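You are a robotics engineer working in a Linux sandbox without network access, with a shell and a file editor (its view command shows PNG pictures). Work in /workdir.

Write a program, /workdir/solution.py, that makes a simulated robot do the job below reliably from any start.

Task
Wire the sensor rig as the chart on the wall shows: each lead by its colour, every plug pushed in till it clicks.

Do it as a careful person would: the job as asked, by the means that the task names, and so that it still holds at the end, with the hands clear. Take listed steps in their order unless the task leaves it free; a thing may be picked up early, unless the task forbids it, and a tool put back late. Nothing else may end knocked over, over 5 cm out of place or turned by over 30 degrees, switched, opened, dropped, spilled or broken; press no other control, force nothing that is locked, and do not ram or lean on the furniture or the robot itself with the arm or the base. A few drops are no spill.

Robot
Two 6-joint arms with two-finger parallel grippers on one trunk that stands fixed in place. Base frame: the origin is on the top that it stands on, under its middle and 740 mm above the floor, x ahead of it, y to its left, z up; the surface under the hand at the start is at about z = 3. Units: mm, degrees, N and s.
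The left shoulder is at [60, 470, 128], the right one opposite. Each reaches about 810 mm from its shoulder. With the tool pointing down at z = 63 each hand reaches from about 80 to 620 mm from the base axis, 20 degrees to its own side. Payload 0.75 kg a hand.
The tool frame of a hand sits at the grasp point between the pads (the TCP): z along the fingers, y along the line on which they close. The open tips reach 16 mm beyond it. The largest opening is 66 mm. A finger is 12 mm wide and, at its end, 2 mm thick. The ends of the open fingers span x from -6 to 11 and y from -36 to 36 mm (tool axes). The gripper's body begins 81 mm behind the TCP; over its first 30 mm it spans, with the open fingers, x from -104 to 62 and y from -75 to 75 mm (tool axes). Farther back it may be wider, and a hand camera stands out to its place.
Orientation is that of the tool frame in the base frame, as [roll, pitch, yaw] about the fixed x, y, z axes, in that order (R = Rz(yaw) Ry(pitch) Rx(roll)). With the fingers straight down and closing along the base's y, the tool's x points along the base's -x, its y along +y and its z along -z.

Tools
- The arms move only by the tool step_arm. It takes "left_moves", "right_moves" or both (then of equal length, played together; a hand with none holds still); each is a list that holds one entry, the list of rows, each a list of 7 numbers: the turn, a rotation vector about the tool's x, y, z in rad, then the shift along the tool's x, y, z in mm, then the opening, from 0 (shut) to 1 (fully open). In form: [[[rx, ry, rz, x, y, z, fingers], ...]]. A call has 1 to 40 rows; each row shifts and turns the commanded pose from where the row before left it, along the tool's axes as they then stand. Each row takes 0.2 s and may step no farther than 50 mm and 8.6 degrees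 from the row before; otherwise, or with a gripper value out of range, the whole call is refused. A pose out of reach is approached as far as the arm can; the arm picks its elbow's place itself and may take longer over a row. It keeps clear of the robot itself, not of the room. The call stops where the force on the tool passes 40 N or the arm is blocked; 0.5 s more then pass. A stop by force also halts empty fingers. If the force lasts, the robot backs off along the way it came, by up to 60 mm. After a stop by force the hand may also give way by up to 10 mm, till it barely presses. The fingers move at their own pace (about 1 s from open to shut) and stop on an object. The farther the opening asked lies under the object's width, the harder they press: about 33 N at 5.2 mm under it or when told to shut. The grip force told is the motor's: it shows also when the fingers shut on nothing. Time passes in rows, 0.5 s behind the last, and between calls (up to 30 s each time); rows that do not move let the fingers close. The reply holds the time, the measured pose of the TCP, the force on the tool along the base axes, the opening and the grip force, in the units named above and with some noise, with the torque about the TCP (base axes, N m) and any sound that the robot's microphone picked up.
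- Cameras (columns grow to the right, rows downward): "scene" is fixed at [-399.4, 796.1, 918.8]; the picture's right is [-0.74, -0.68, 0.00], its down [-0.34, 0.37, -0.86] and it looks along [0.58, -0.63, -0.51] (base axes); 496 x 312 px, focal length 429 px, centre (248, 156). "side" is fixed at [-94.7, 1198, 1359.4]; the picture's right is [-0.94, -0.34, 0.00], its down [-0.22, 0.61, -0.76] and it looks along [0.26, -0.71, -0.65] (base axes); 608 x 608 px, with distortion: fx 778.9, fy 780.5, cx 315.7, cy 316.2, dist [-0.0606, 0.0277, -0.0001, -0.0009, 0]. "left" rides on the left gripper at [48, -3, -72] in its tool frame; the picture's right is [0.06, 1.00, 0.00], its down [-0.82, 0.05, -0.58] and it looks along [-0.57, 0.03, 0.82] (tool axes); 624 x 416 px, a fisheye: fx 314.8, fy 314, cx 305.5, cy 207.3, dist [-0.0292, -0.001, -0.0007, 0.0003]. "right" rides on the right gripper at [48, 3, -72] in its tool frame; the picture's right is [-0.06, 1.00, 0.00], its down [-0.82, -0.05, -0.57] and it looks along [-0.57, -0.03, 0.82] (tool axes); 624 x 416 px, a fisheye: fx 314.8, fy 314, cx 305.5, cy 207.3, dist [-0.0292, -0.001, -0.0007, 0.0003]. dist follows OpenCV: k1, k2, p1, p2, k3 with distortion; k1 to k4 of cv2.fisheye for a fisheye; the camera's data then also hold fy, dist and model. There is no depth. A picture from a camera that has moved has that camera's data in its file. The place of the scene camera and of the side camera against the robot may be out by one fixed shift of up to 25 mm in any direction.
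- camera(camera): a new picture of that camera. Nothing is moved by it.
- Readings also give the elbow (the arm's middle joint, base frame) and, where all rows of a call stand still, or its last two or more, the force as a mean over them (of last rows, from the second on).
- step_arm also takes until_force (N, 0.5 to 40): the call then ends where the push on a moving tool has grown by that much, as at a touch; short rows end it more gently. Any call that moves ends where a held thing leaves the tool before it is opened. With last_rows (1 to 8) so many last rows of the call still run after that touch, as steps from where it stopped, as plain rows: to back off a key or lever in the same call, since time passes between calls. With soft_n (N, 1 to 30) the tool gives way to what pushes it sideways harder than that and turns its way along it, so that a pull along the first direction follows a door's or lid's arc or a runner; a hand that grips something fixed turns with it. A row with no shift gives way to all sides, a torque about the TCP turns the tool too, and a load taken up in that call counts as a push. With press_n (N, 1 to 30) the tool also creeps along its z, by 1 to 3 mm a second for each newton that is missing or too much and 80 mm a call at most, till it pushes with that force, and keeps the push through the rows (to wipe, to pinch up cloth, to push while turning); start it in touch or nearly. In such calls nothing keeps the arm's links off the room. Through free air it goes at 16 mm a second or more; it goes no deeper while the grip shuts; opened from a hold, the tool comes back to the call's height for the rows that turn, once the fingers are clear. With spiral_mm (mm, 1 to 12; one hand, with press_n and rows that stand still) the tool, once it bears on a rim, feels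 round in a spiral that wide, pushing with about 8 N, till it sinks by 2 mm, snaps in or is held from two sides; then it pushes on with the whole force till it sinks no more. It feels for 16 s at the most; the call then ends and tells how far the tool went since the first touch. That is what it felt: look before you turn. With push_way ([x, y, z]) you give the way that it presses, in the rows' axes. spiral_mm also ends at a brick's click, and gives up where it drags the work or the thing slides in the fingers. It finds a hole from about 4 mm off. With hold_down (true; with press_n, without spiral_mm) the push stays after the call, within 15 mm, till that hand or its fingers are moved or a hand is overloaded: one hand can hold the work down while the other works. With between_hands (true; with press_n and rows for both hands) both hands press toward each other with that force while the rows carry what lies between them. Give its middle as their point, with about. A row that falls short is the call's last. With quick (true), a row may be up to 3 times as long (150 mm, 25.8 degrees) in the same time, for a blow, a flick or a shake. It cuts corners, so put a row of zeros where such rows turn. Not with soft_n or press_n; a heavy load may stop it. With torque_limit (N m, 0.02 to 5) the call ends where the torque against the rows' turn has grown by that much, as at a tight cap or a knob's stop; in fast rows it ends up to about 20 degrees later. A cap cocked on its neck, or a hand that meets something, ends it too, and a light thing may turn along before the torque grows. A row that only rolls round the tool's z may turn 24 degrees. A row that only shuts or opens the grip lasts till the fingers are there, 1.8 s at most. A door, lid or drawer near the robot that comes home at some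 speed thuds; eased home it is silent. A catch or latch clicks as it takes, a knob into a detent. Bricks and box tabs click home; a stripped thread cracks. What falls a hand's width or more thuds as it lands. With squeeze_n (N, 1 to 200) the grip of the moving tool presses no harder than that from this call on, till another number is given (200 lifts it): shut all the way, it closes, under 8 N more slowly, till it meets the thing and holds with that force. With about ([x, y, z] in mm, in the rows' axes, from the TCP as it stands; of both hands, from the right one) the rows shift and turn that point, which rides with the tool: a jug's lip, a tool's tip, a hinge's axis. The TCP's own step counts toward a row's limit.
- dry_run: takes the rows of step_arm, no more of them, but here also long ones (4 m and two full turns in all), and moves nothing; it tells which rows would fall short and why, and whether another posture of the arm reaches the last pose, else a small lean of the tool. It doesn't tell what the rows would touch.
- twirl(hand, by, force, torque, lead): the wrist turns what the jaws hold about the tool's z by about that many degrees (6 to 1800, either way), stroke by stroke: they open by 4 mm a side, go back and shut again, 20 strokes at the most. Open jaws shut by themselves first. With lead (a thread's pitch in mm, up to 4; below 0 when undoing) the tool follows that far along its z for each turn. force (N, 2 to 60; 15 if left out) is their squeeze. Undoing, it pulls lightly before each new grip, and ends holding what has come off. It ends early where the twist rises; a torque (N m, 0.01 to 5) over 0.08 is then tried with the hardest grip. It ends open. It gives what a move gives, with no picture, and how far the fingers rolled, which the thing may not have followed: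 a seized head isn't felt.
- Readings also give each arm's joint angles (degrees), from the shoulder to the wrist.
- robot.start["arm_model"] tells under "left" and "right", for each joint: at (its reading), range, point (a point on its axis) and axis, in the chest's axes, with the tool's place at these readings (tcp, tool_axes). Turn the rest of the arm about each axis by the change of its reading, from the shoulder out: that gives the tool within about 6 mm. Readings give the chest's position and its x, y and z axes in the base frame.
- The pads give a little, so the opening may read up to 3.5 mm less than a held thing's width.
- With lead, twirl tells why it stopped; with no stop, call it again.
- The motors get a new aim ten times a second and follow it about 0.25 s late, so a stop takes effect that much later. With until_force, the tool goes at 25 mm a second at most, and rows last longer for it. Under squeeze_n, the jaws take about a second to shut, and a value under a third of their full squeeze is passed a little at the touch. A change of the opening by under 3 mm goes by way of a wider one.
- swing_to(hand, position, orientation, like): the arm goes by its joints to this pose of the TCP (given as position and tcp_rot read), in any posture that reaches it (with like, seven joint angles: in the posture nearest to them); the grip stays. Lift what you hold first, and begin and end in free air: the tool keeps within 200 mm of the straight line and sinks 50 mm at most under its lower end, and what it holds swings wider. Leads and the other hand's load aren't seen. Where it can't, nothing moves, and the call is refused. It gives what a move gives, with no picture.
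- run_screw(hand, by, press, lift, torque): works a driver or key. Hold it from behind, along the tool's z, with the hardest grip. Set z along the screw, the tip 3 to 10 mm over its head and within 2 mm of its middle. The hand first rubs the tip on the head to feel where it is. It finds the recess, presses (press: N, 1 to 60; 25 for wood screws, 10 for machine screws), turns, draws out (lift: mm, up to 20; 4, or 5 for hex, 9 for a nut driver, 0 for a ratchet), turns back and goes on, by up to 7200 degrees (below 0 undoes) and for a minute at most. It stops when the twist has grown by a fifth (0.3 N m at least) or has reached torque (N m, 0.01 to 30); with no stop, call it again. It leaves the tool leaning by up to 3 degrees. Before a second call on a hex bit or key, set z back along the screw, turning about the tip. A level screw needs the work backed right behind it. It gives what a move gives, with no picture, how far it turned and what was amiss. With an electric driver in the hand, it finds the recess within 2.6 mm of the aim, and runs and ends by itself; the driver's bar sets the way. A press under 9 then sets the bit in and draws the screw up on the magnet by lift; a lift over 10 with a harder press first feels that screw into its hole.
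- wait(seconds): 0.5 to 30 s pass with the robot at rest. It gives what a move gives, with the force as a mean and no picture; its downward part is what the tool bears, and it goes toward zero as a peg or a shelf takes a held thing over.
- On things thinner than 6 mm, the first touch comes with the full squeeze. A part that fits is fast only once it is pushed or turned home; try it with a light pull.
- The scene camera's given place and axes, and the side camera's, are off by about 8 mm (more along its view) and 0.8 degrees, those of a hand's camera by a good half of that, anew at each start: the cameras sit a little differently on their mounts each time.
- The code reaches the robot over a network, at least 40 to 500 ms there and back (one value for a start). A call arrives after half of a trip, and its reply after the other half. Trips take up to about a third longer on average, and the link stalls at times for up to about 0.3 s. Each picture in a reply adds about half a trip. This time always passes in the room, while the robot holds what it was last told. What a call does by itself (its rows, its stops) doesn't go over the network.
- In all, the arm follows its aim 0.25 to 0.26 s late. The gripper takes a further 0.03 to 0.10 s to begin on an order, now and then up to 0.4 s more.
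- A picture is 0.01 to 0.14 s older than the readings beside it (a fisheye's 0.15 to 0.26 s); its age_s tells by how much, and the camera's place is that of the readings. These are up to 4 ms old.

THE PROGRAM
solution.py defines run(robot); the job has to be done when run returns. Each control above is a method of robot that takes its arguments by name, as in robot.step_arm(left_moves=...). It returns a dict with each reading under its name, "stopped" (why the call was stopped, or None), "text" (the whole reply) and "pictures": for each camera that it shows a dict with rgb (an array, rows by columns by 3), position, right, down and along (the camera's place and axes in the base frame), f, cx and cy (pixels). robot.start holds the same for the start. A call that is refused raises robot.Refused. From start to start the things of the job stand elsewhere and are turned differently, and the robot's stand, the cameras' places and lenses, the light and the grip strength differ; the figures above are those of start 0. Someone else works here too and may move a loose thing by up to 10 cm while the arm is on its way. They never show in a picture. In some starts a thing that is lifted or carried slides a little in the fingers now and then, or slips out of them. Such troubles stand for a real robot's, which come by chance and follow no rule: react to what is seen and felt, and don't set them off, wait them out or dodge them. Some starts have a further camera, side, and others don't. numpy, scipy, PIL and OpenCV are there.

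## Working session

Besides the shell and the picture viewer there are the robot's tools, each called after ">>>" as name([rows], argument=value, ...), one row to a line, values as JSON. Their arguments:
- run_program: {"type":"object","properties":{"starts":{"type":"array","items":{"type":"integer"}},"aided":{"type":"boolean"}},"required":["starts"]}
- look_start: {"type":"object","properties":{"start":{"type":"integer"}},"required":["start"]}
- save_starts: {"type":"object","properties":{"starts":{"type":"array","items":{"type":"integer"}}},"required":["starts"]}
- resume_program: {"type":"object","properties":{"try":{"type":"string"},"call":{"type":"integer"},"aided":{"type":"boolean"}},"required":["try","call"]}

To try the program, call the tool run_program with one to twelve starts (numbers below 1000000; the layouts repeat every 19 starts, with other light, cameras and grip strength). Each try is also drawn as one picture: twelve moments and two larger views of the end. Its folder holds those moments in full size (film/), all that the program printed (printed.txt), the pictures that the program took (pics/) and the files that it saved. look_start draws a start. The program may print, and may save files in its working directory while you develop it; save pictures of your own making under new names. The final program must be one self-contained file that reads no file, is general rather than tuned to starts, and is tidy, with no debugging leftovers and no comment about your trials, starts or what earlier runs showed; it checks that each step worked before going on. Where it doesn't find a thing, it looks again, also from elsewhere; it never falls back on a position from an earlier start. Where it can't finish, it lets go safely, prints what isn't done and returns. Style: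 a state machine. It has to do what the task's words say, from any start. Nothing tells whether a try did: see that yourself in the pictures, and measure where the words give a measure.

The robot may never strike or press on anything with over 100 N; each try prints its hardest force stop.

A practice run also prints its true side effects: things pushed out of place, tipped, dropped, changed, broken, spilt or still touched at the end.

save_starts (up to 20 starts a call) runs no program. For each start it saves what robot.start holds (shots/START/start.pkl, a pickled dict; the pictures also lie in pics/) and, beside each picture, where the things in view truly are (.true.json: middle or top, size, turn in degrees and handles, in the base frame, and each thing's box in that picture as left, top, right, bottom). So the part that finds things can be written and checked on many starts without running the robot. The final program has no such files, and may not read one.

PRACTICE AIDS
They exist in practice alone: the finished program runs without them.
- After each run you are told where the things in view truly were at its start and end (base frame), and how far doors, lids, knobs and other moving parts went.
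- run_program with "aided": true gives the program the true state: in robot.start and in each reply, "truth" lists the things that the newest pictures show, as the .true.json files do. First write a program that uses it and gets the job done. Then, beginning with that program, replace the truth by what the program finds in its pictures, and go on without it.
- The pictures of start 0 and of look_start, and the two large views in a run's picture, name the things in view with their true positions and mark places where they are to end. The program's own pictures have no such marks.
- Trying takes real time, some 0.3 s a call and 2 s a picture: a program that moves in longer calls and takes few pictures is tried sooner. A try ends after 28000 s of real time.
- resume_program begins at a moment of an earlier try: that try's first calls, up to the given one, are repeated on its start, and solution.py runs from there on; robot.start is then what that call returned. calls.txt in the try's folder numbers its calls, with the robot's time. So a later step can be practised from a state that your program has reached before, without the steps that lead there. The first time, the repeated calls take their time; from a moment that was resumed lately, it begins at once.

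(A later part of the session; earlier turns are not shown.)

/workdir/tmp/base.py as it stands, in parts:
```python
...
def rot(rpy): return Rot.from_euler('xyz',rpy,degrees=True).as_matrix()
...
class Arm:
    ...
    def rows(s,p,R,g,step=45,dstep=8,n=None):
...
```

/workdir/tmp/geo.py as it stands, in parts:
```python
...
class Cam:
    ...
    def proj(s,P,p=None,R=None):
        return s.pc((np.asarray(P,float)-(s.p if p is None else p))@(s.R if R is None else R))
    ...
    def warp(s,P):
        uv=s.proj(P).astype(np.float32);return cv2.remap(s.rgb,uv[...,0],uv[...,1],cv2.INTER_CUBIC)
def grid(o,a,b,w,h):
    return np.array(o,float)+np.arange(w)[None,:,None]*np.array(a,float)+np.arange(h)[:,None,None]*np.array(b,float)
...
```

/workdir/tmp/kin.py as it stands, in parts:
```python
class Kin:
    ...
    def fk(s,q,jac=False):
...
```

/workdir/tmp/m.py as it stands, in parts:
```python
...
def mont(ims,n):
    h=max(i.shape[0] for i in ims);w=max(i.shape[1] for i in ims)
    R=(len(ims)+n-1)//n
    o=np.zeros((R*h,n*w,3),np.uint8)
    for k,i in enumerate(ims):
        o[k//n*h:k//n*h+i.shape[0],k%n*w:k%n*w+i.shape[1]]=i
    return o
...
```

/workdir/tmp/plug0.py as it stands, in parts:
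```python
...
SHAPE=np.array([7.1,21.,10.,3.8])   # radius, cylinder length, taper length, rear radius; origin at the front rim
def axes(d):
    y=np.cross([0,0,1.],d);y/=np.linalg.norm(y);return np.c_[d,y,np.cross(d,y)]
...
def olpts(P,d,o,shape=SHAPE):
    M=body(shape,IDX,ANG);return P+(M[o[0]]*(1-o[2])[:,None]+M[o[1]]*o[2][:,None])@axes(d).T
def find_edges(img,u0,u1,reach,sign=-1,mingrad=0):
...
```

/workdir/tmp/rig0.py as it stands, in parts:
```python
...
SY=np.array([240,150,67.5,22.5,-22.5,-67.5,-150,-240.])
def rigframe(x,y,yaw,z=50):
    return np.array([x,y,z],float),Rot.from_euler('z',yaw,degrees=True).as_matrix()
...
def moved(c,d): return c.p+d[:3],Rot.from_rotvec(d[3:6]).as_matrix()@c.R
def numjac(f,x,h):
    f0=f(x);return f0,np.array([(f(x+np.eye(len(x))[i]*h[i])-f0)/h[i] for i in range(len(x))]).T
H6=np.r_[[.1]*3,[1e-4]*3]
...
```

View /workdir/tmp/a.png

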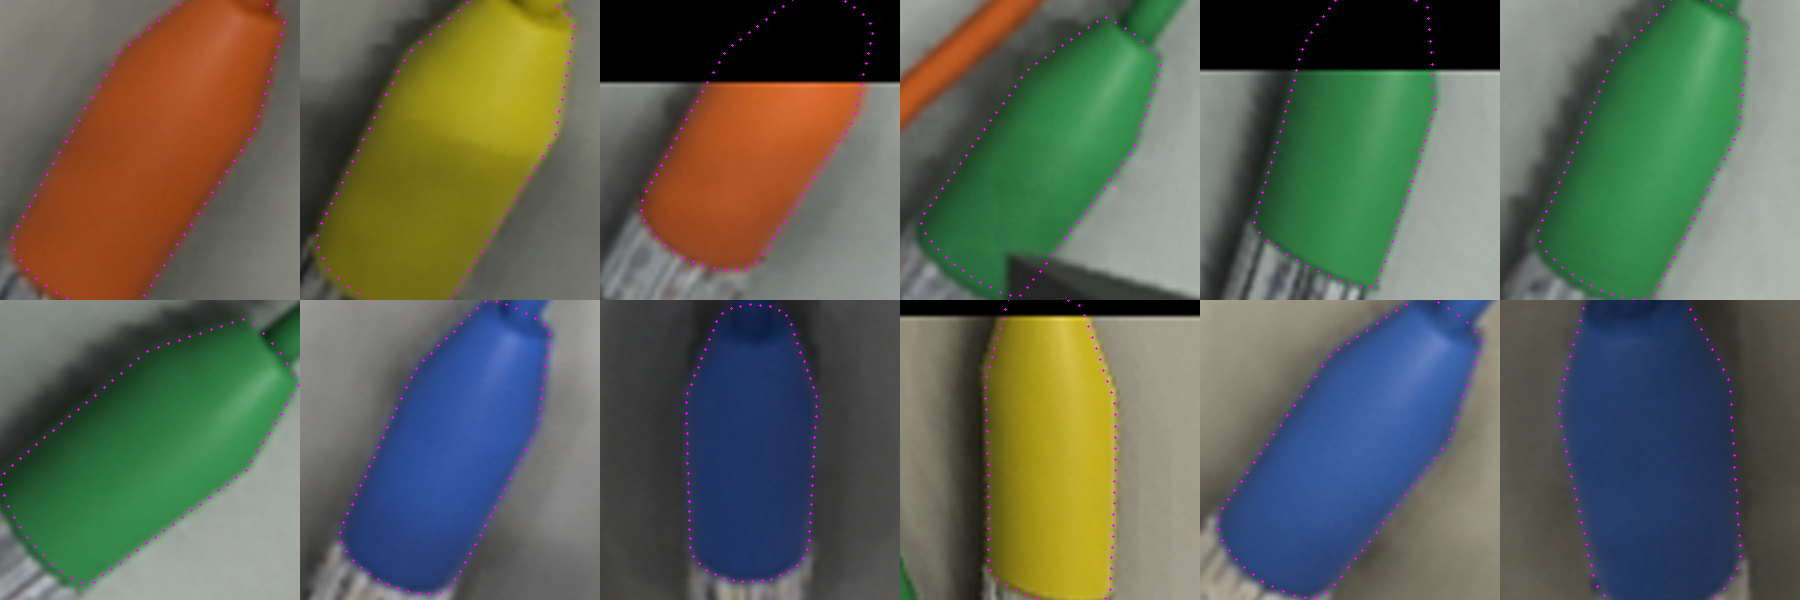

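```bash
cd /workdir; cat > tmp/t5.py <<'E'
exec(open('tmp/geo.py').read());exec(open('tmp/rig0.py').read());exec(open('tmp/plug0.py').read())
from scipy.sparse import lil_matrix
for st,g in ((0,(535,-200,-3)),(4,(480,-200,0)),(7,(490,-200,0))):
    D=pickle.load(open(f'tmp/d{st}.pkl','rb'));T=D['T']
    recs=[r for r in D['rec'] if r['pic'] is not None and len(r.get('sock',{}))+len(r['plugs'])>=4]
    cams=[Cam(r['pic']) for r in recs]
    # globals: shape4, front offset, bias px, rig x,y,yaw,z, SY8, sx8, plugs 8x5
    G0=np.r_[SHAPE,3,0,g,50,SY,np.zeros(8),np.zeros(40)];NG=len(G0)
    GS=np.r_[[3]*4,10,1,50,50,10,20,[5]*8,[.5]*8,np.tile([.4,.4,.3,.007,.02],8)]
    def resid(G,c,r,d):
        p,R=moved(c,d);o,A=rigframe(*G[6:10]);out=[]
        for i,uv in r.get('sock',{}).items(): out.append((c.proj(o+A[:,1]*G[10+i]+A[:,0]*G[18+i],p,R)-uv)/.25)
        for i,f in r['plugs'].items():
            x=G[26+5*i:31+5*i];_,C,dd=T[i];A0=axes(dd);dd=dd+A0[:,1]*x[3]+A0[:,2]*x[4]
            out.append((((c.proj(olpts(C+x[:3]+dd*G[4],dd,f['o'],G[:4]),p,R)-f['e'])*f['nv']).sum(1)+G[5])/.8)
        return np.concatenate(out)
    G=G0.copy();X=np.zeros((len(recs),6));sg=np.r_[[30]*3,[.1]*3]
    for it in range(9):
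        Hs=np.diag(GS**-2.);b=(G-G0)/GS**2;keep=[];tot=[]
        for c,r,d in zip(cams,recs,X):
            r0,Jc=numjac(lambda d:resid(G,c,r,d),d,H6)
            act=list(range(10))+[k+i for i in r.get('sock',{}) for k in (10,18)]+[26+5*i+k for i in r['plugs'] for k in range(5)]
            Jg=np.zeros((len(r0),NG))
            for k in act:
                G2=G.copy();G2[k]+=1e-3;Jg[:,k]=(resid(G2,c,r,d)-r0)/1e-3
            w=1/(1+(r0/max(1.5,40/2**it))**2)
            Hc=(Jc*w[:,None]).T@Jc+np.diag(sg**-2.);bc=(Jc*w[:,None]).T@r0+d/sg**2;B=(Jg*w[:,None]).T@Jc;Ci=np.linalg.inv(Hc)
            Hs+=(Jg*w[:,None]).T@Jg-B@Ci@B.T;b+=(Jg*w[:,None]).T@r0-B@Ci@bc;keep.append((Ci,bc,B));r['H']=Hc;tot.append(np.median(np.abs(r0)));r['med']=tot[-1]
        dG=-np.linalg.solve(Hs,b);G+=dG
        for k,(Ci,bc,B) in enumerate(keep): X[k]-=Ci@(bc+B.T@dG)
    print(st,len(recs),'med',np.median(tot),'shape',G[:6],'rig',G[6:10],'\n  SY',G[10:18]-G[10:18].mean(),G[10:18].mean(),'sx',G[18:26])
    for r,d in zip(recs,X): r['d']=d
    D['G']=G;pickle.dump(D,open(f'tmp/d{st}.pkl','wb'))
E
python3 tmp/t5.py
```

```text
0 54 med 0.1472294086879941 shape [ 7.51 22.18 10.77  4.22  5.56 -0.57] rig [ 527.84 -200.28   -0.04   52.98] 
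  SY [ 240.02  150.09   67.53   22.5   -22.51  -67.46 -150.09 -240.09] -0.0003556529403709874 sx [-0.07 -0.01 -0.    0.04  0.04  0.13 -0.03 -0.09]
4 50 med 0.17632577821041884 shape [ 7.48 22.43 10.41  4.12  6.93 -0.54] rig [ 479.53 -200.13   -0.01   52.92] 
  SY [ 240.57  150.21   67.65   22.55  -22.56  -67.7  -150.3  -240.42] -0.00016385727415979545 sx [-0.17 -0.03  0.04  0.15  0.11  0.16 -0.1  -0.16]
7 50 med 0.14020395543159897 shape [ 7.41 22.52 10.3   4.08  5.05 -0.4 ] rig [ 477.42 -199.74    0.09   52.88] 
  SY [ 239.71  149.87   67.44   22.51  -22.45  -67.45 -149.83 -239.8 ] 0.00034929118684345895 sx [-0.2   0.09  0.05  0.03  0.09  0.12 -0.03 -0.15]
```

```bash
cd /workdir; cat > tmp/t6.py <<'E'
exec(open('tmp/geo.py').read());exec(open('tmp/base.py').read());exec(open('tmp/kin.py').read())
def regs(K,q,cam):
    p,R,J=K.fk(q,True);W=J[3:].T
    Jc=J.copy();Jc[:3]+=np.cross(W,cam.p-p).T
    # gravity torque of lumped masses
    elbow=None;P=[];Rr=np.eye(3);t=np.zeros(3)
    for a,pt,d in zip(K.ax,K.pt,q-K.q0):
        P.append(Rr@pt+t);Ri=Rot.from_rotvec(a*d).as_matrix();t=t+Rr@(pt-Ri@pt);Rr=Rr@Ri
    masses=[(1,.8,(P[1]+P[2]*3)/4),(2,.75,(P[2]+P[4])/2),(5,.9,p-R[:,2]*115)]
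    tau=np.array([sum(m*9.8e-3*np.cross(c-P[j],[0,0,-1])@W[j] for k,m,c in masses if k>=j) for j in range(6)])
    M=np.zeros((6,6));M[:3,:3]=R;M[3:,3:]=R
    return Jc,M,tau
for st in (0,4,7):
    D=pickle.load(open(f'tmp/d{st}.pkl','rb'))
    for side in ('right','left'):
        K=Kin(D['start'],side);rows=[];prev=None
        for r in D['rec']:
            if r['side']!=side: continue
            q=np.radians(r['read'][side+'_joint angles'])[K.idx];dq=np.sign(q-prev) if prev is not None else 0*q;prev=q
            if 'd' not in r or r['med']>.4 or len(r['plugs'])<2 or len(r.get('sock',{}))<3: continue
            c=Cam(r['pic']);rows.append((*regs(K,q,c),dq,r['d'],np.linalg.inv(r['H']),q))
        d=np.array([r[4] for r in rows]);u=np.r_[1,1,1,[57.3]*3]
        print(st,side,len(rows),'mean',d.mean(0)*u,'sd',d.std(0)*u,'meas sd',np.median([np.sqrt(np.diag(r[5])) for r in rows],0)*u)
        for name,f in (('off',lambda J,M,t,s,q:np.c_[J,M]),('grav',lambda J,M,t,s,q:np.c_[J,M,(J*t)[:,1:5]]),('grav+play',lambda J,M,t,s,q:np.c_[J,M,(J*t)[:,1:5],J*s]),('grav+gain',lambda J,M,t,s,q:np.c_[J,M,(J*t)[:,1:5],J*(q-K.q0)])):
            As=[f(*r[:4],r[6]) for r in rows];n=As[0].shape[1]
            sig=np.r_[[.04]*6,4,4,4,[.008]*3,[.03]*(n-12)];Hs=np.diag(sig**-2.);b=np.zeros(n)
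            for A,r in zip(As,rows):
                W=np.linalg.inv(r[5]+np.diag((np.r_[[.5]*3,[.002]*3])**2));Hs+=A.T@W@A;b+=A.T@W@r[4]
            x=np.linalg.solve(Hs,b);res=np.array([r[4]-A@x for A,r in zip(As,rows)])
            print('   ',name,'res',res.std(0)*u,*(('q',x[:6]*57.3,'mount',x[6:12]*u,x[12:]*57.3) if name=='grav+play' else (x[16:]*57.3,)))
E
python3 tmp/t6.py
```

```text
0 right 31 mean [ 1.85 -2.96 -3.8  -1.48  0.72  2.39] sd [1.51 0.79 1.26 0.56 0.42 0.46] meas sd [0.31 0.37 0.4  0.07 0.12 0.06]
    off res [0.52 0.85 1.18 0.08 0.13 0.07] []
    grav res [0.5  0.85 0.82 0.1  0.17 0.06] []
    grav+play res [0.5  0.84 0.76 0.1  0.17 0.07] q [-0.43  0.71 -1.14  0.17  1.45 -3.25] mount [ 1.18  2.03  4.36 -0.4   0.03 -0.13] [-0.08  0.18  0.36 -0.38 -0.02  0.03  0.03 -0.02 -0.   -0.02]
    grav+gain res [0.46 0.71 0.79 0.11 0.17 0.07] [-0.32  0.58  0.05 -0.37 -0.19 -0.14]
0 left 17 mean [ 1.72 -1.8  -5.85  2.34 -3.74 -2.06] sd [0.67 0.77 1.44 0.28 0.36 0.6 ] meas sd [0.39 0.38 0.65 0.07 0.17 0.07]
    off res [0.44 0.56 1.52 0.14 0.41 0.07] []
    grav res [0.43 0.64 1.39 0.13 0.41 0.07] []
    grav+play res [0.39 0.61 1.36 0.13 0.41 0.07] q [ 0.97  0.47 -0.67 -3.87  0.26 -0.58] mount [-1.55 -2.96  2.37  0.09 -0.49  0.06] [-0.01  0.21 -0.02 -0.01 -0.01 -0.06 -0.01  0.02 -0.03  0.  ]
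    grav+gain res [0.39 0.48 1.38 0.13 0.4  0.08] [-0.13 -1.11  0.35  0.38  0.35  0.01]
4 right 31 mean [3.83 2.89 4.84 0.95 1.6  0.12] sd [1.88 1.04 1.24 0.59 0.38 0.37] meas sd [0.25 0.24 0.2  0.05 0.08 0.04]
    off res [0.55 0.64 0.92 0.12 0.15 0.08] []
    grav res [0.55 0.63 0.69 0.13 0.17 0.08] []
    grav+play res [0.55 0.61 0.69 0.13 0.16 0.08] q [-1.    0.36 -0.56  2.11  0.46 -1.96] mount [-4.39  5.33 -3.07 -0.65  0.22 -0.08] [-0.07  0.11 -0.34 -0.32 -0.    0.02  0.01 -0.04 -0.02 -0.01]
    grav+gain res [0.5  0.6  0.69 0.12 0.16 0.07] [-0.06  1.23  0.07 -0.2   0.09  0.03]
4 left 11 mean [-3.74  0.35  1.09 -0.23 -1.26 -1.34] sd [0.86 0.92 0.55 0.12 0.25 0.15] meas sd [0.25 0.25 0.26 0.06 0.09 0.05]
    off res [0.51 0.48 0.51 0.08 0.11 0.07] []
    grav res [0.47 0.51 0.43 0.09 0.12 0.06] []
    grav+play res [0.46 0.5  0.42 0.09 0.11 0.05] q [ 0.61 -0.28 -0.38 -0.61 -0.43 -0.71] mount [ 1.65  3.87  1.39 -0.28 -0.28 -0.01] [ 0.04 -0.07 -0.2   0.18  0.   -0.   -0.02 -0.05 -0.04  0.01]
    grav+gain res [0.42 0.47 0.42 0.1  0.12 0.06] [-0.14 -0.06 -0.19 -0.33 -0.   -0.02]
7 right 31 mean [-7.1  -3.45  7.61  1.65  2.67 -1.31] sd [1.83 2.37 2.83 0.99 0.73 0.82] meas sd [0.26 0.31 0.26 0.06 0.09 0.05]
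    off res [0.8  0.61 0.91 0.13 0.14 0.07] []
    grav res [0.79 0.57 0.82 0.14 0.17 0.07] []
    grav+play res [0.79 0.56 0.81 0.13 0.16 0.07] q [-1.49 -0.2  -0.34  4.21  1.02 -2.13] mount [ 4.05  0.03 -7.09 -0.2  -0.16 -0.1 ] [-0.04  0.08  0.17 -0.22  0.01  0.02  0.    0.04 -0.02  0.04]
    grav+gain res [0.54 0.54 0.84 0.13 0.16 0.08] [ 0.24  2.47 -0.34 -0.14 -0.16  0.14]
7 left 13 mean [-3.61  3.2  -3.43  2.75 -2.63  0.63] sd [0.88 1.27 1.44 0.39 0.36 0.43] meas sd [0.19 0.2  0.19 0.05 0.07 0.04]
    off res [0.62 0.59 0.77 0.09 0.09 0.08] []
    grav res [0.62 0.58 0.75 0.07 0.09 0.07] []
    grav+play res [0.61 0.51 0.73 0.07 0.08 0.08] q [ 0.5   1.28 -0.88 -2.97  1.77  0.98] mount [ 4.42  2.12 -5.25 -0.12 -0.47 -0.07] [-0.01  0.01 -0.48 -0.22 -0.02 -0.03 -0.05  0.02 -0.04  0.  ]
    grav+gain res [0.59 0.48 0.73 0.07 0.09 0.08] [-0.02 -1.17  0.19  0.56 -0.02 -0.02]
```

```bash
cd /workdir; cat > tmp/t7.py <<'E'
exec(open('tmp/geo.py').read());exec(open('tmp/rig0.py').read())
st=7
D=pickle.load(open(f'tmp/d{st}.pkl','rb'));G=D['G'];o,A=rigframe(*G[6:10]);o[2]=0
g=grid(o+A@[0,285,110],-A[:,1]*.25,[0,0,-.25],2280,450);st_=[]
for r in D['rec']:
    if 'd' not in r or r['med']>.4: continue
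    c=Cam(r['pic']);c.p,c.R=moved(c,r['d']);im=c.warp(g).astype(np.float32).mean(2)
    dist=np.linalg.norm(g-c.p,axis=2);m=np.full(im.shape,np.nan,np.float32)
    for i in r.get('sock',{}):
        if np.linalg.norm(o+A@[0,SY[i],53]-c.p)<230:
            a=int((285-SY[i])*4);w=95 if 1<i<6 else 165
            lo,hi=a-(140 if i==2 else w),a+(140 if i==5 else w);m[:,lo:hi]=im[:,lo:hi]
    st_.append(m)
import warnings;warnings.simplefilter('ignore')
M=np.nan_to_num(np.nanpercentile(np.array(st_)[:,:,:],70,axis=0))
cv2.imwrite('tmp/a.png',np.vstack([M[:,:1140],M[:,1140:]]).astype(np.uint8))
def edges(pr,f,th=2.5):
    d=ndi.gaussian_filter1d(pr,1.5,order=1);k=np.nonzero((np.abs(d)==ndi.maximum_filter1d(np.abs(d),7))&(np.abs(d)>th))[0]
    return [(round(f(i),1),int(d[i])) for i in k]
for i in (0,1,3,6,7):
    a=int((285-SY[i])*4)
    print(i,'vert',edges(M[:,a+60:a+80].mean(1),lambda k:110-k/4,1.2))
    yy,xx=np.mgrid[:450,:2280];rr=np.hypot(xx-a,yy-228);print('   rad',edges(np.array([M[np.abs(rr-k)<.6].mean() for k in range(60)]),lambda k:k/4,1.2))
print('hor',edges(M[148:156].mean(0),lambda k:285-k/4))
print('hor2',edges(M[300:330].mean(0),lambda k:285-k/4))
E
python3 tmp/t7.py
```

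```text
0 vert [(np.float64(105.2), -2), (np.float64(99.5), 2), (np.float64(97.2), -3), (np.float64(95.2), -3), (np.float64(93.0), 10), (np.float64(89.8), -4), (np.float64(83.8), -2), (np.float64(80.2), -1), (np.float64(76.2), 12), (np.float64(72.5), -11), (np.float64(3.5), 5)]
   rad [(np.float64(4.8), 8), (np.float64(7.5), 3), (np.float64(10.8), -3)]
1 vert [(np.float64(103.0), -1), (np.float64(100.5), -7), (np.float64(98.2), -2), (np.float64(95.2), -3), (np.float64(93.0), 14), (np.float64(88.2), -3), (np.float64(83.2), 3), (np.float64(77.8), -3), (np.float64(75.8), 6), (np.float64(72.8), -13), (np.float64(4.0), 4)]
   rad [(np.float64(4.5), 7), (np.float64(7.5), 7), (np.float64(10.8), -7)]
3 vert [(np.float64(102.0), -11), (np.float64(98.0), -13), (np.float64(95.2), -2), (np.float64(93.0), 25), (np.float64(72.8), -26), (np.float64(4.2), 10)]
   rad [(np.float64(4.8), 10), (np.float64(6.0), -10), (np.float64(7.8), 17), (np.float64(10.5), -17)]
6 vert [(np.float64(109.8), 1), (np.float64(105.0), -2), (np.float64(102.0), -1), (np.float64(100.2), -1), (np.float64(99.0), 1), (np.float64(97.2), 22), (np.float64(95.8), -22), (np.float64(92.8), 13), (np.float64(88.5), -18), (np.float64(86.8), 8), (np.float64(84.0), -5), (np.float64(82.0), 6), (np.float64(79.0), -7), (np.float64(77.2), 17), (np.float64(72.8), -11), (np.float64(4.8), 1)]
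   rad [(np.float64(4.8), 11), (np.float64(7.5), 3), (np.float64(10.5), -3)]
7 vert [(np.float64(98.5), -2), (np.float64(95.5), -1), (np.float64(92.5), 7), (np.float64(89.2), -28), (np.float64(87.2), 12), (np.float64(83.0), -16), (np.float64(81.0), 11), (np.float64(76.5), 12), (np.float64(72.8), -3), (np.float64(12.0), 1), (np.float64(5.8), -4), (np.float64(0.8), 1)]
   rad [(np.float64(5.0), 16), (np.float64(7.8), -6), (np.float64(10.2), 6)]
hor [(np.float64(281.2), 14), (np.float64(271.5), -2), (np.float64(261.0), 7), (np.float64(209.8), -4), (np.float64(207.2), 7), (np.float64(199.0), -28), (np.float64(191.2), 33), (np.float64(182.8), -10), (np.float64(180.0), 4), (np.float64(119.5), -5), (np.float64(117.8), 12), (np.float64(110.8), -15), (np.float64(109.0), -7), (np.float64(102.8), 5), (np.float64(92.0), 4), (np.float64(88.2), 2), (np.float64(-40.5), -5), (np.float64(-43.5), 7), (np.float64(-46.2), 4), (np.float64(-92.2), -7), (np.float64(-97.0), 11), (np.float64(-102.2), -26), (np.float64(-108.8), 29), (np.float64(-119.5), 3), (np.float64(-180.0), -3), (np.float64(-191.2), -16), (np.float64(-198.8), 22), (np.float64(-200.2), -3), (np.float64(-207.5), 5), (np.float64(-261.0), -4), (np.float64(-270.0), -3), (np.float64(-281.0), -24)]
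hor2 [(np.float64(281.5), 13), (np.float64(260.8), 4), (np.float64(199.0), -19), (np.float64(191.2), 22), (np.float64(182.5), -5), (np.float64(117.5), 4), (np.float64(111.0), -5), (np.float64(109.0), -7), (np.float64(102.5), 5), (np.float64(-96.5), 4), (np.float64(-102.5), -15), (np.float64(-108.5), 16), (np.float64(-118.0), 3), (np.float64(-182.5), -8), (np.float64(-191.0), -12), (np.float64(-198.5), 12), (np.float64(-200.8), 2), (np.float64(-207.0), 7), (np.float64(-251.5), -4), (np.float64(-271.0), -6), (np.float64(-281.2), -17)]
```

View /workdir/tmp/a.png

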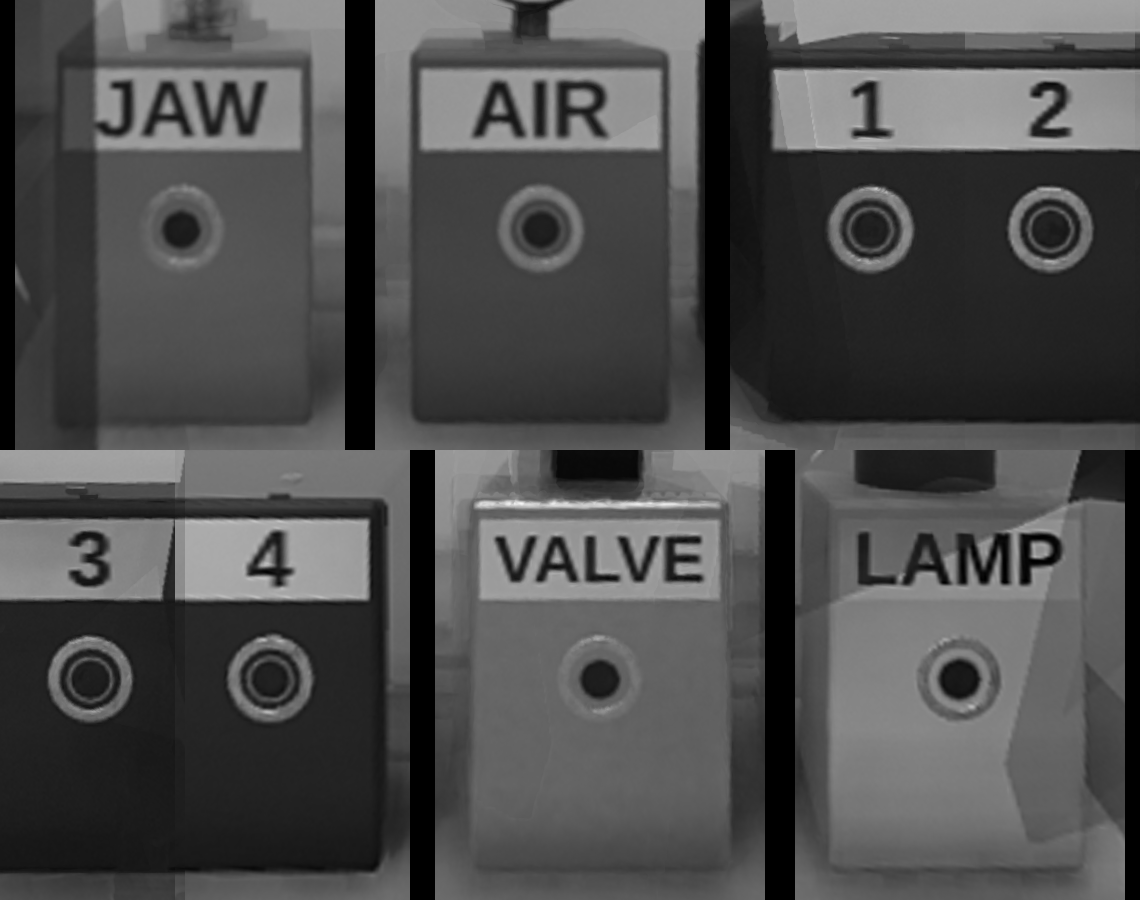

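```bash
cd /workdir; cat > tmp/t8.py <<'E'
exec(open('tmp/geo.py').read());exec(open('tmp/base.py').read())
import sys;sys.path.insert(0,'tmp');from m import mont
MO={(0,'right'):[1.18,2.03,4.36,-.4,.03,-.13],(0,'left'):[-1.55,-2.96,2.37,.09,-.49,.06],(4,'right'):[-4.39,5.33,-3.07,-.65,.22,-.08],(4,'left'):[1.65,3.87,1.39,-.28,-.28,0],(7,'right'):[4.05,.03,-7.09,-.2,-.16,-.1],(7,'left'):[4.42,2.12,-5.25,-.12,-.47,-.07]}
tiles=[]
for (st,side),m in MO.items():
    D=pickle.load(open(f'tmp/d{st}.pkl','rb'));rs=[r for r in D['rec'] if r['side']==side and r['pic'] is not None]
    im=np.percentile([r['pic']['rgb'] for r in rs],85,axis=0).astype(np.uint8)
    r=rs[0];c=Cam(r['pic']);R=rot(r['read'][side+'_tcp_rot']);p=np.array(r['read'][side+'_position'])
    c.p=R.T@(c.p-p)+m[:3];c.R=Rot.from_rotvec(np.radians(m[3:])).as_matrix()@R.T@c.R
    g=r['read'][side+'_finger_gap']/2
    for s in (-1,1):
        u=c.proj([2,s*g,16]);k=5;M=np.array([[k,0,150-k*u[0]],[0,k,120-k*u[1]]]);t=cv2.warpAffine(im,M,(300,400),flags=cv2.INTER_CUBIC)
        t=(255*(t/255.)**.6).astype(np.uint8)
        for P in ([-6,s*g,16],[11,s*g,16],[0,s*g,0]):
            cv2.circle(t,tuple(np.round(M[:,:2]@c.proj(P)+M[:,2]).astype(int)),3,(255,0,255),-1)
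        tiles.append(t)
cv2.imwrite('tmp/a.png',mont(tiles,6)[...,::-1])
E
python3 tmp/t8.py
```

```text
(no output)
```

View /workdir/tmp/a.png

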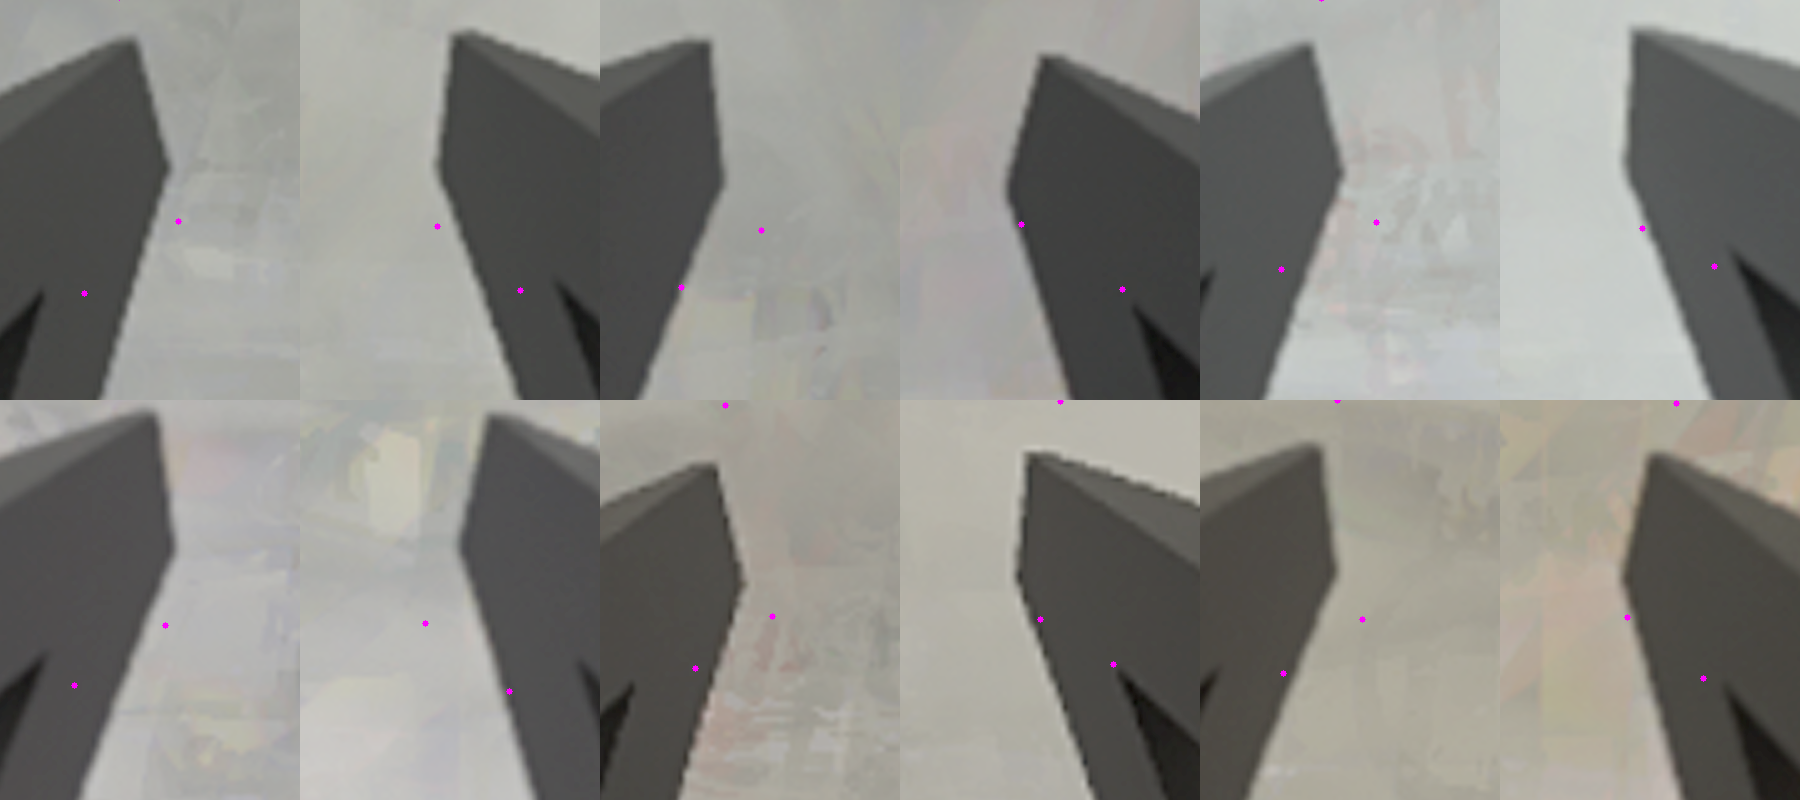

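```bash
cd /workdir; cat > tmp/t9.py <<'E'
exec(open('tmp/geo.py').read());exec(open('tmp/base.py').read());exec(open('tmp/rig0.py').read());exec(open('tmp/plug0.py').read())
MO={(0,'right'):[1.18,2.03,4.36,-.4,.03,-.13],(0,'left'):[-1.55,-2.96,2.37,.09,-.49,.06],(4,'right'):[-4.39,5.33,-3.07,-.65,.22,-.08],(4,'left'):[1.65,3.87,1.39,-.28,-.28,0],(7,'right'):[4.05,.03,-7.09,-.2,-.16,-.1],(7,'left'):[4.42,2.12,-5.25,-.12,-.47,-.07]}
data=[]
for (st,side),m in MO.items():
    D=pickle.load(open(f'tmp/d{st}.pkl','rb'));rs=[r for r in D['rec'] if r['side']==side and r['pic'] is not None]
    im=np.percentile([r['pic']['rgb'].mean(2) for r in rs],85,axis=0).astype(np.float32)
    r=rs[0];c=Cam(r['pic']);R=rot(r['read'][side+'_tcp_rot']);p=np.array(r['read'][side+'_position'])
    c.p=R.T@(c.p-p);c.R=R.T@c.R
    data.append((c,im,np.r_[m[:3],np.radians(m[3:])],r['read'][side+'_finger_gap']/2))
# params: A(x,z) B(x,z) C(x at z=-25) D(x, dy at z=-10) tipthick
F=np.array([7.5,16,-2.5,16,-9,12,13,1.2])
def segs(F,g):
    P=[];N=[]
    for s in (-1,1):
        A=np.array([F[0],s*g,F[1]]);B=np.array([F[2],s*g,F[3]]);C=np.array([F[4],s*g,-25]);A2=A+[0,s*F[7],0];D=np.array([F[5],s*(g+F[6]),-10])
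        for a,b,t,n in ((A,B,np.linspace(.15,.85,8),[0,-s,0]),(B,C,np.linspace(.05,1,16),[0,-s,0]),(A2,D,np.linspace(.1,1,12),[1,0,.5])):
            X=a+(b-a)*t[:,None];P.append(X);N.append(np.c_[np.tile((b-a)/np.linalg.norm(b-a),(len(t),1)),np.tile(n,(len(t),1))])
    return np.vstack(P),np.vstack(N)
X=np.array([d[2] for d in data])
for reach in (4,3,2,1.5,1,1):
    E=[]
    for (c,im,m,g),x in zip(data,X):
        P,N=segs(F,g);p,R=moved(c,x);n=np.cross(N[:,:3],P-p);n/=np.linalg.norm(n,axis=1)[:,None];n*=np.sign((n*N[:,3:]).sum(1))[:,None]
        E.append(find_edges(im,c.proj(P,p,R),c.proj(P+n,p,R),reach,sign=1))
    def res(v):
        o=[]
        for (c,im,m,g),x,e in zip(data,v[8:].reshape(-1,6),E):
            o+=[((c.proj(segs(v[:8],g)[0],*moved(c,x))-e[0])*e[1]).sum(1)/.5,(x-m)/np.r_[1,1,1,[.006]*3]]
        return np.concatenate(o+[(v[:8]-F)/30])
    s=least_squares(res,np.r_[F,X.ravel()],loss='soft_l1',x_scale=np.r_[np.ones(8),np.tile([1,1,1,.01,.01,.01],6)]);F=s.x[:8];X=s.x[8:].reshape(-1,6)
    print(F,np.std(s.fun)*.5)
print((X-[d[2] for d in data])*np.r_[1,1,1,[57.3]*3],[d[3] for d in data]);print(X*np.r_[1,1,1,[57.3]*3]);print(s.fun[:72]*.5)
E
python3 tmp/t9.py
```

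```text
[ 7.66 16.65 -2.4  16.72 -9.24 13.88  9.84  1.56] 0.24487603563641877
[ 7.7  16.55 -2.44 16.66 -9.27 14.04  9.29  1.16] 0.20969940044106392
[ 7.66 16.54 -2.44 16.63 -9.25 14.06  9.26  1.38] 0.20772632296413723
[ 7.72 16.53 -2.45 16.63 -9.25 14.04  9.35  1.11] 0.20725903277483868
[ 7.66 16.54 -2.45 16.63 -9.25 14.06  9.27  1.42] 0.20793782945955497
[ 7.7  16.54 -2.45 16.63 -9.25 14.03  9.38  1.17] 0.20728581153341302
[[ 0.1  -0.73 -1.08 -0.45  0.03 -0.09]
 [ 0.34  2.86  0.61  0.66  0.02 -0.41]
 [ 0.65 -0.29  0.49 -1.   -0.71 -0.03]
 [-1.72 -1.07 -0.25 -0.02 -0.12  0.19]
 [ 0.83  1.27 -0.44 -0.41  0.09  0.13]
 [-1.12  0.65  0.46 -0.15  0.63 -0.48]] [33.15, 32.9, 33.0, 32.95, 33.0, 32.95]
[[ 1.28  1.3   3.28 -0.85  0.06 -0.22]
 [-1.21 -0.1   2.98  0.75 -0.47 -0.35]
 [-3.74  5.04 -2.58 -1.65 -0.49 -0.11]
 [-0.07  2.8   1.14 -0.3  -0.4   0.19]
 [ 4.88  1.3  -7.53 -0.61 -0.07  0.03]
 [ 3.3   2.77 -4.79 -0.27  0.16 -0.55]]
[ 0.06  0.16  0.08 -0.08  0.14  0.14  0.25  0.13  0.11 -0.07  0.18 -0.16  0.04 -0.15 -0.26 -0.13 -0.06 -0.13 -0.14 -0.12 -0.12 -0.03 -0.18 -0.15 -0.11  0.14 -0.02  0.13
 -0.06 -0.06 -0.06 -0.12 -0.13 -0.14 -0.22 -0.19  0.07  0.33 -0.04 -0.01  0.3  -0.01 -0.07  0.15 -0.12 -0.15  0.03 -0.25 -0.13  0.02 -0.03  0.05 -0.07 -0.16 -0.06  0.
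 -0.04 -0.11 -0.05  0.05  0.02  0.22 -0.05  0.04 -0.09 -0.29  0.2  -0.1   0.1  -0.18 -0.02 -0.15]
```

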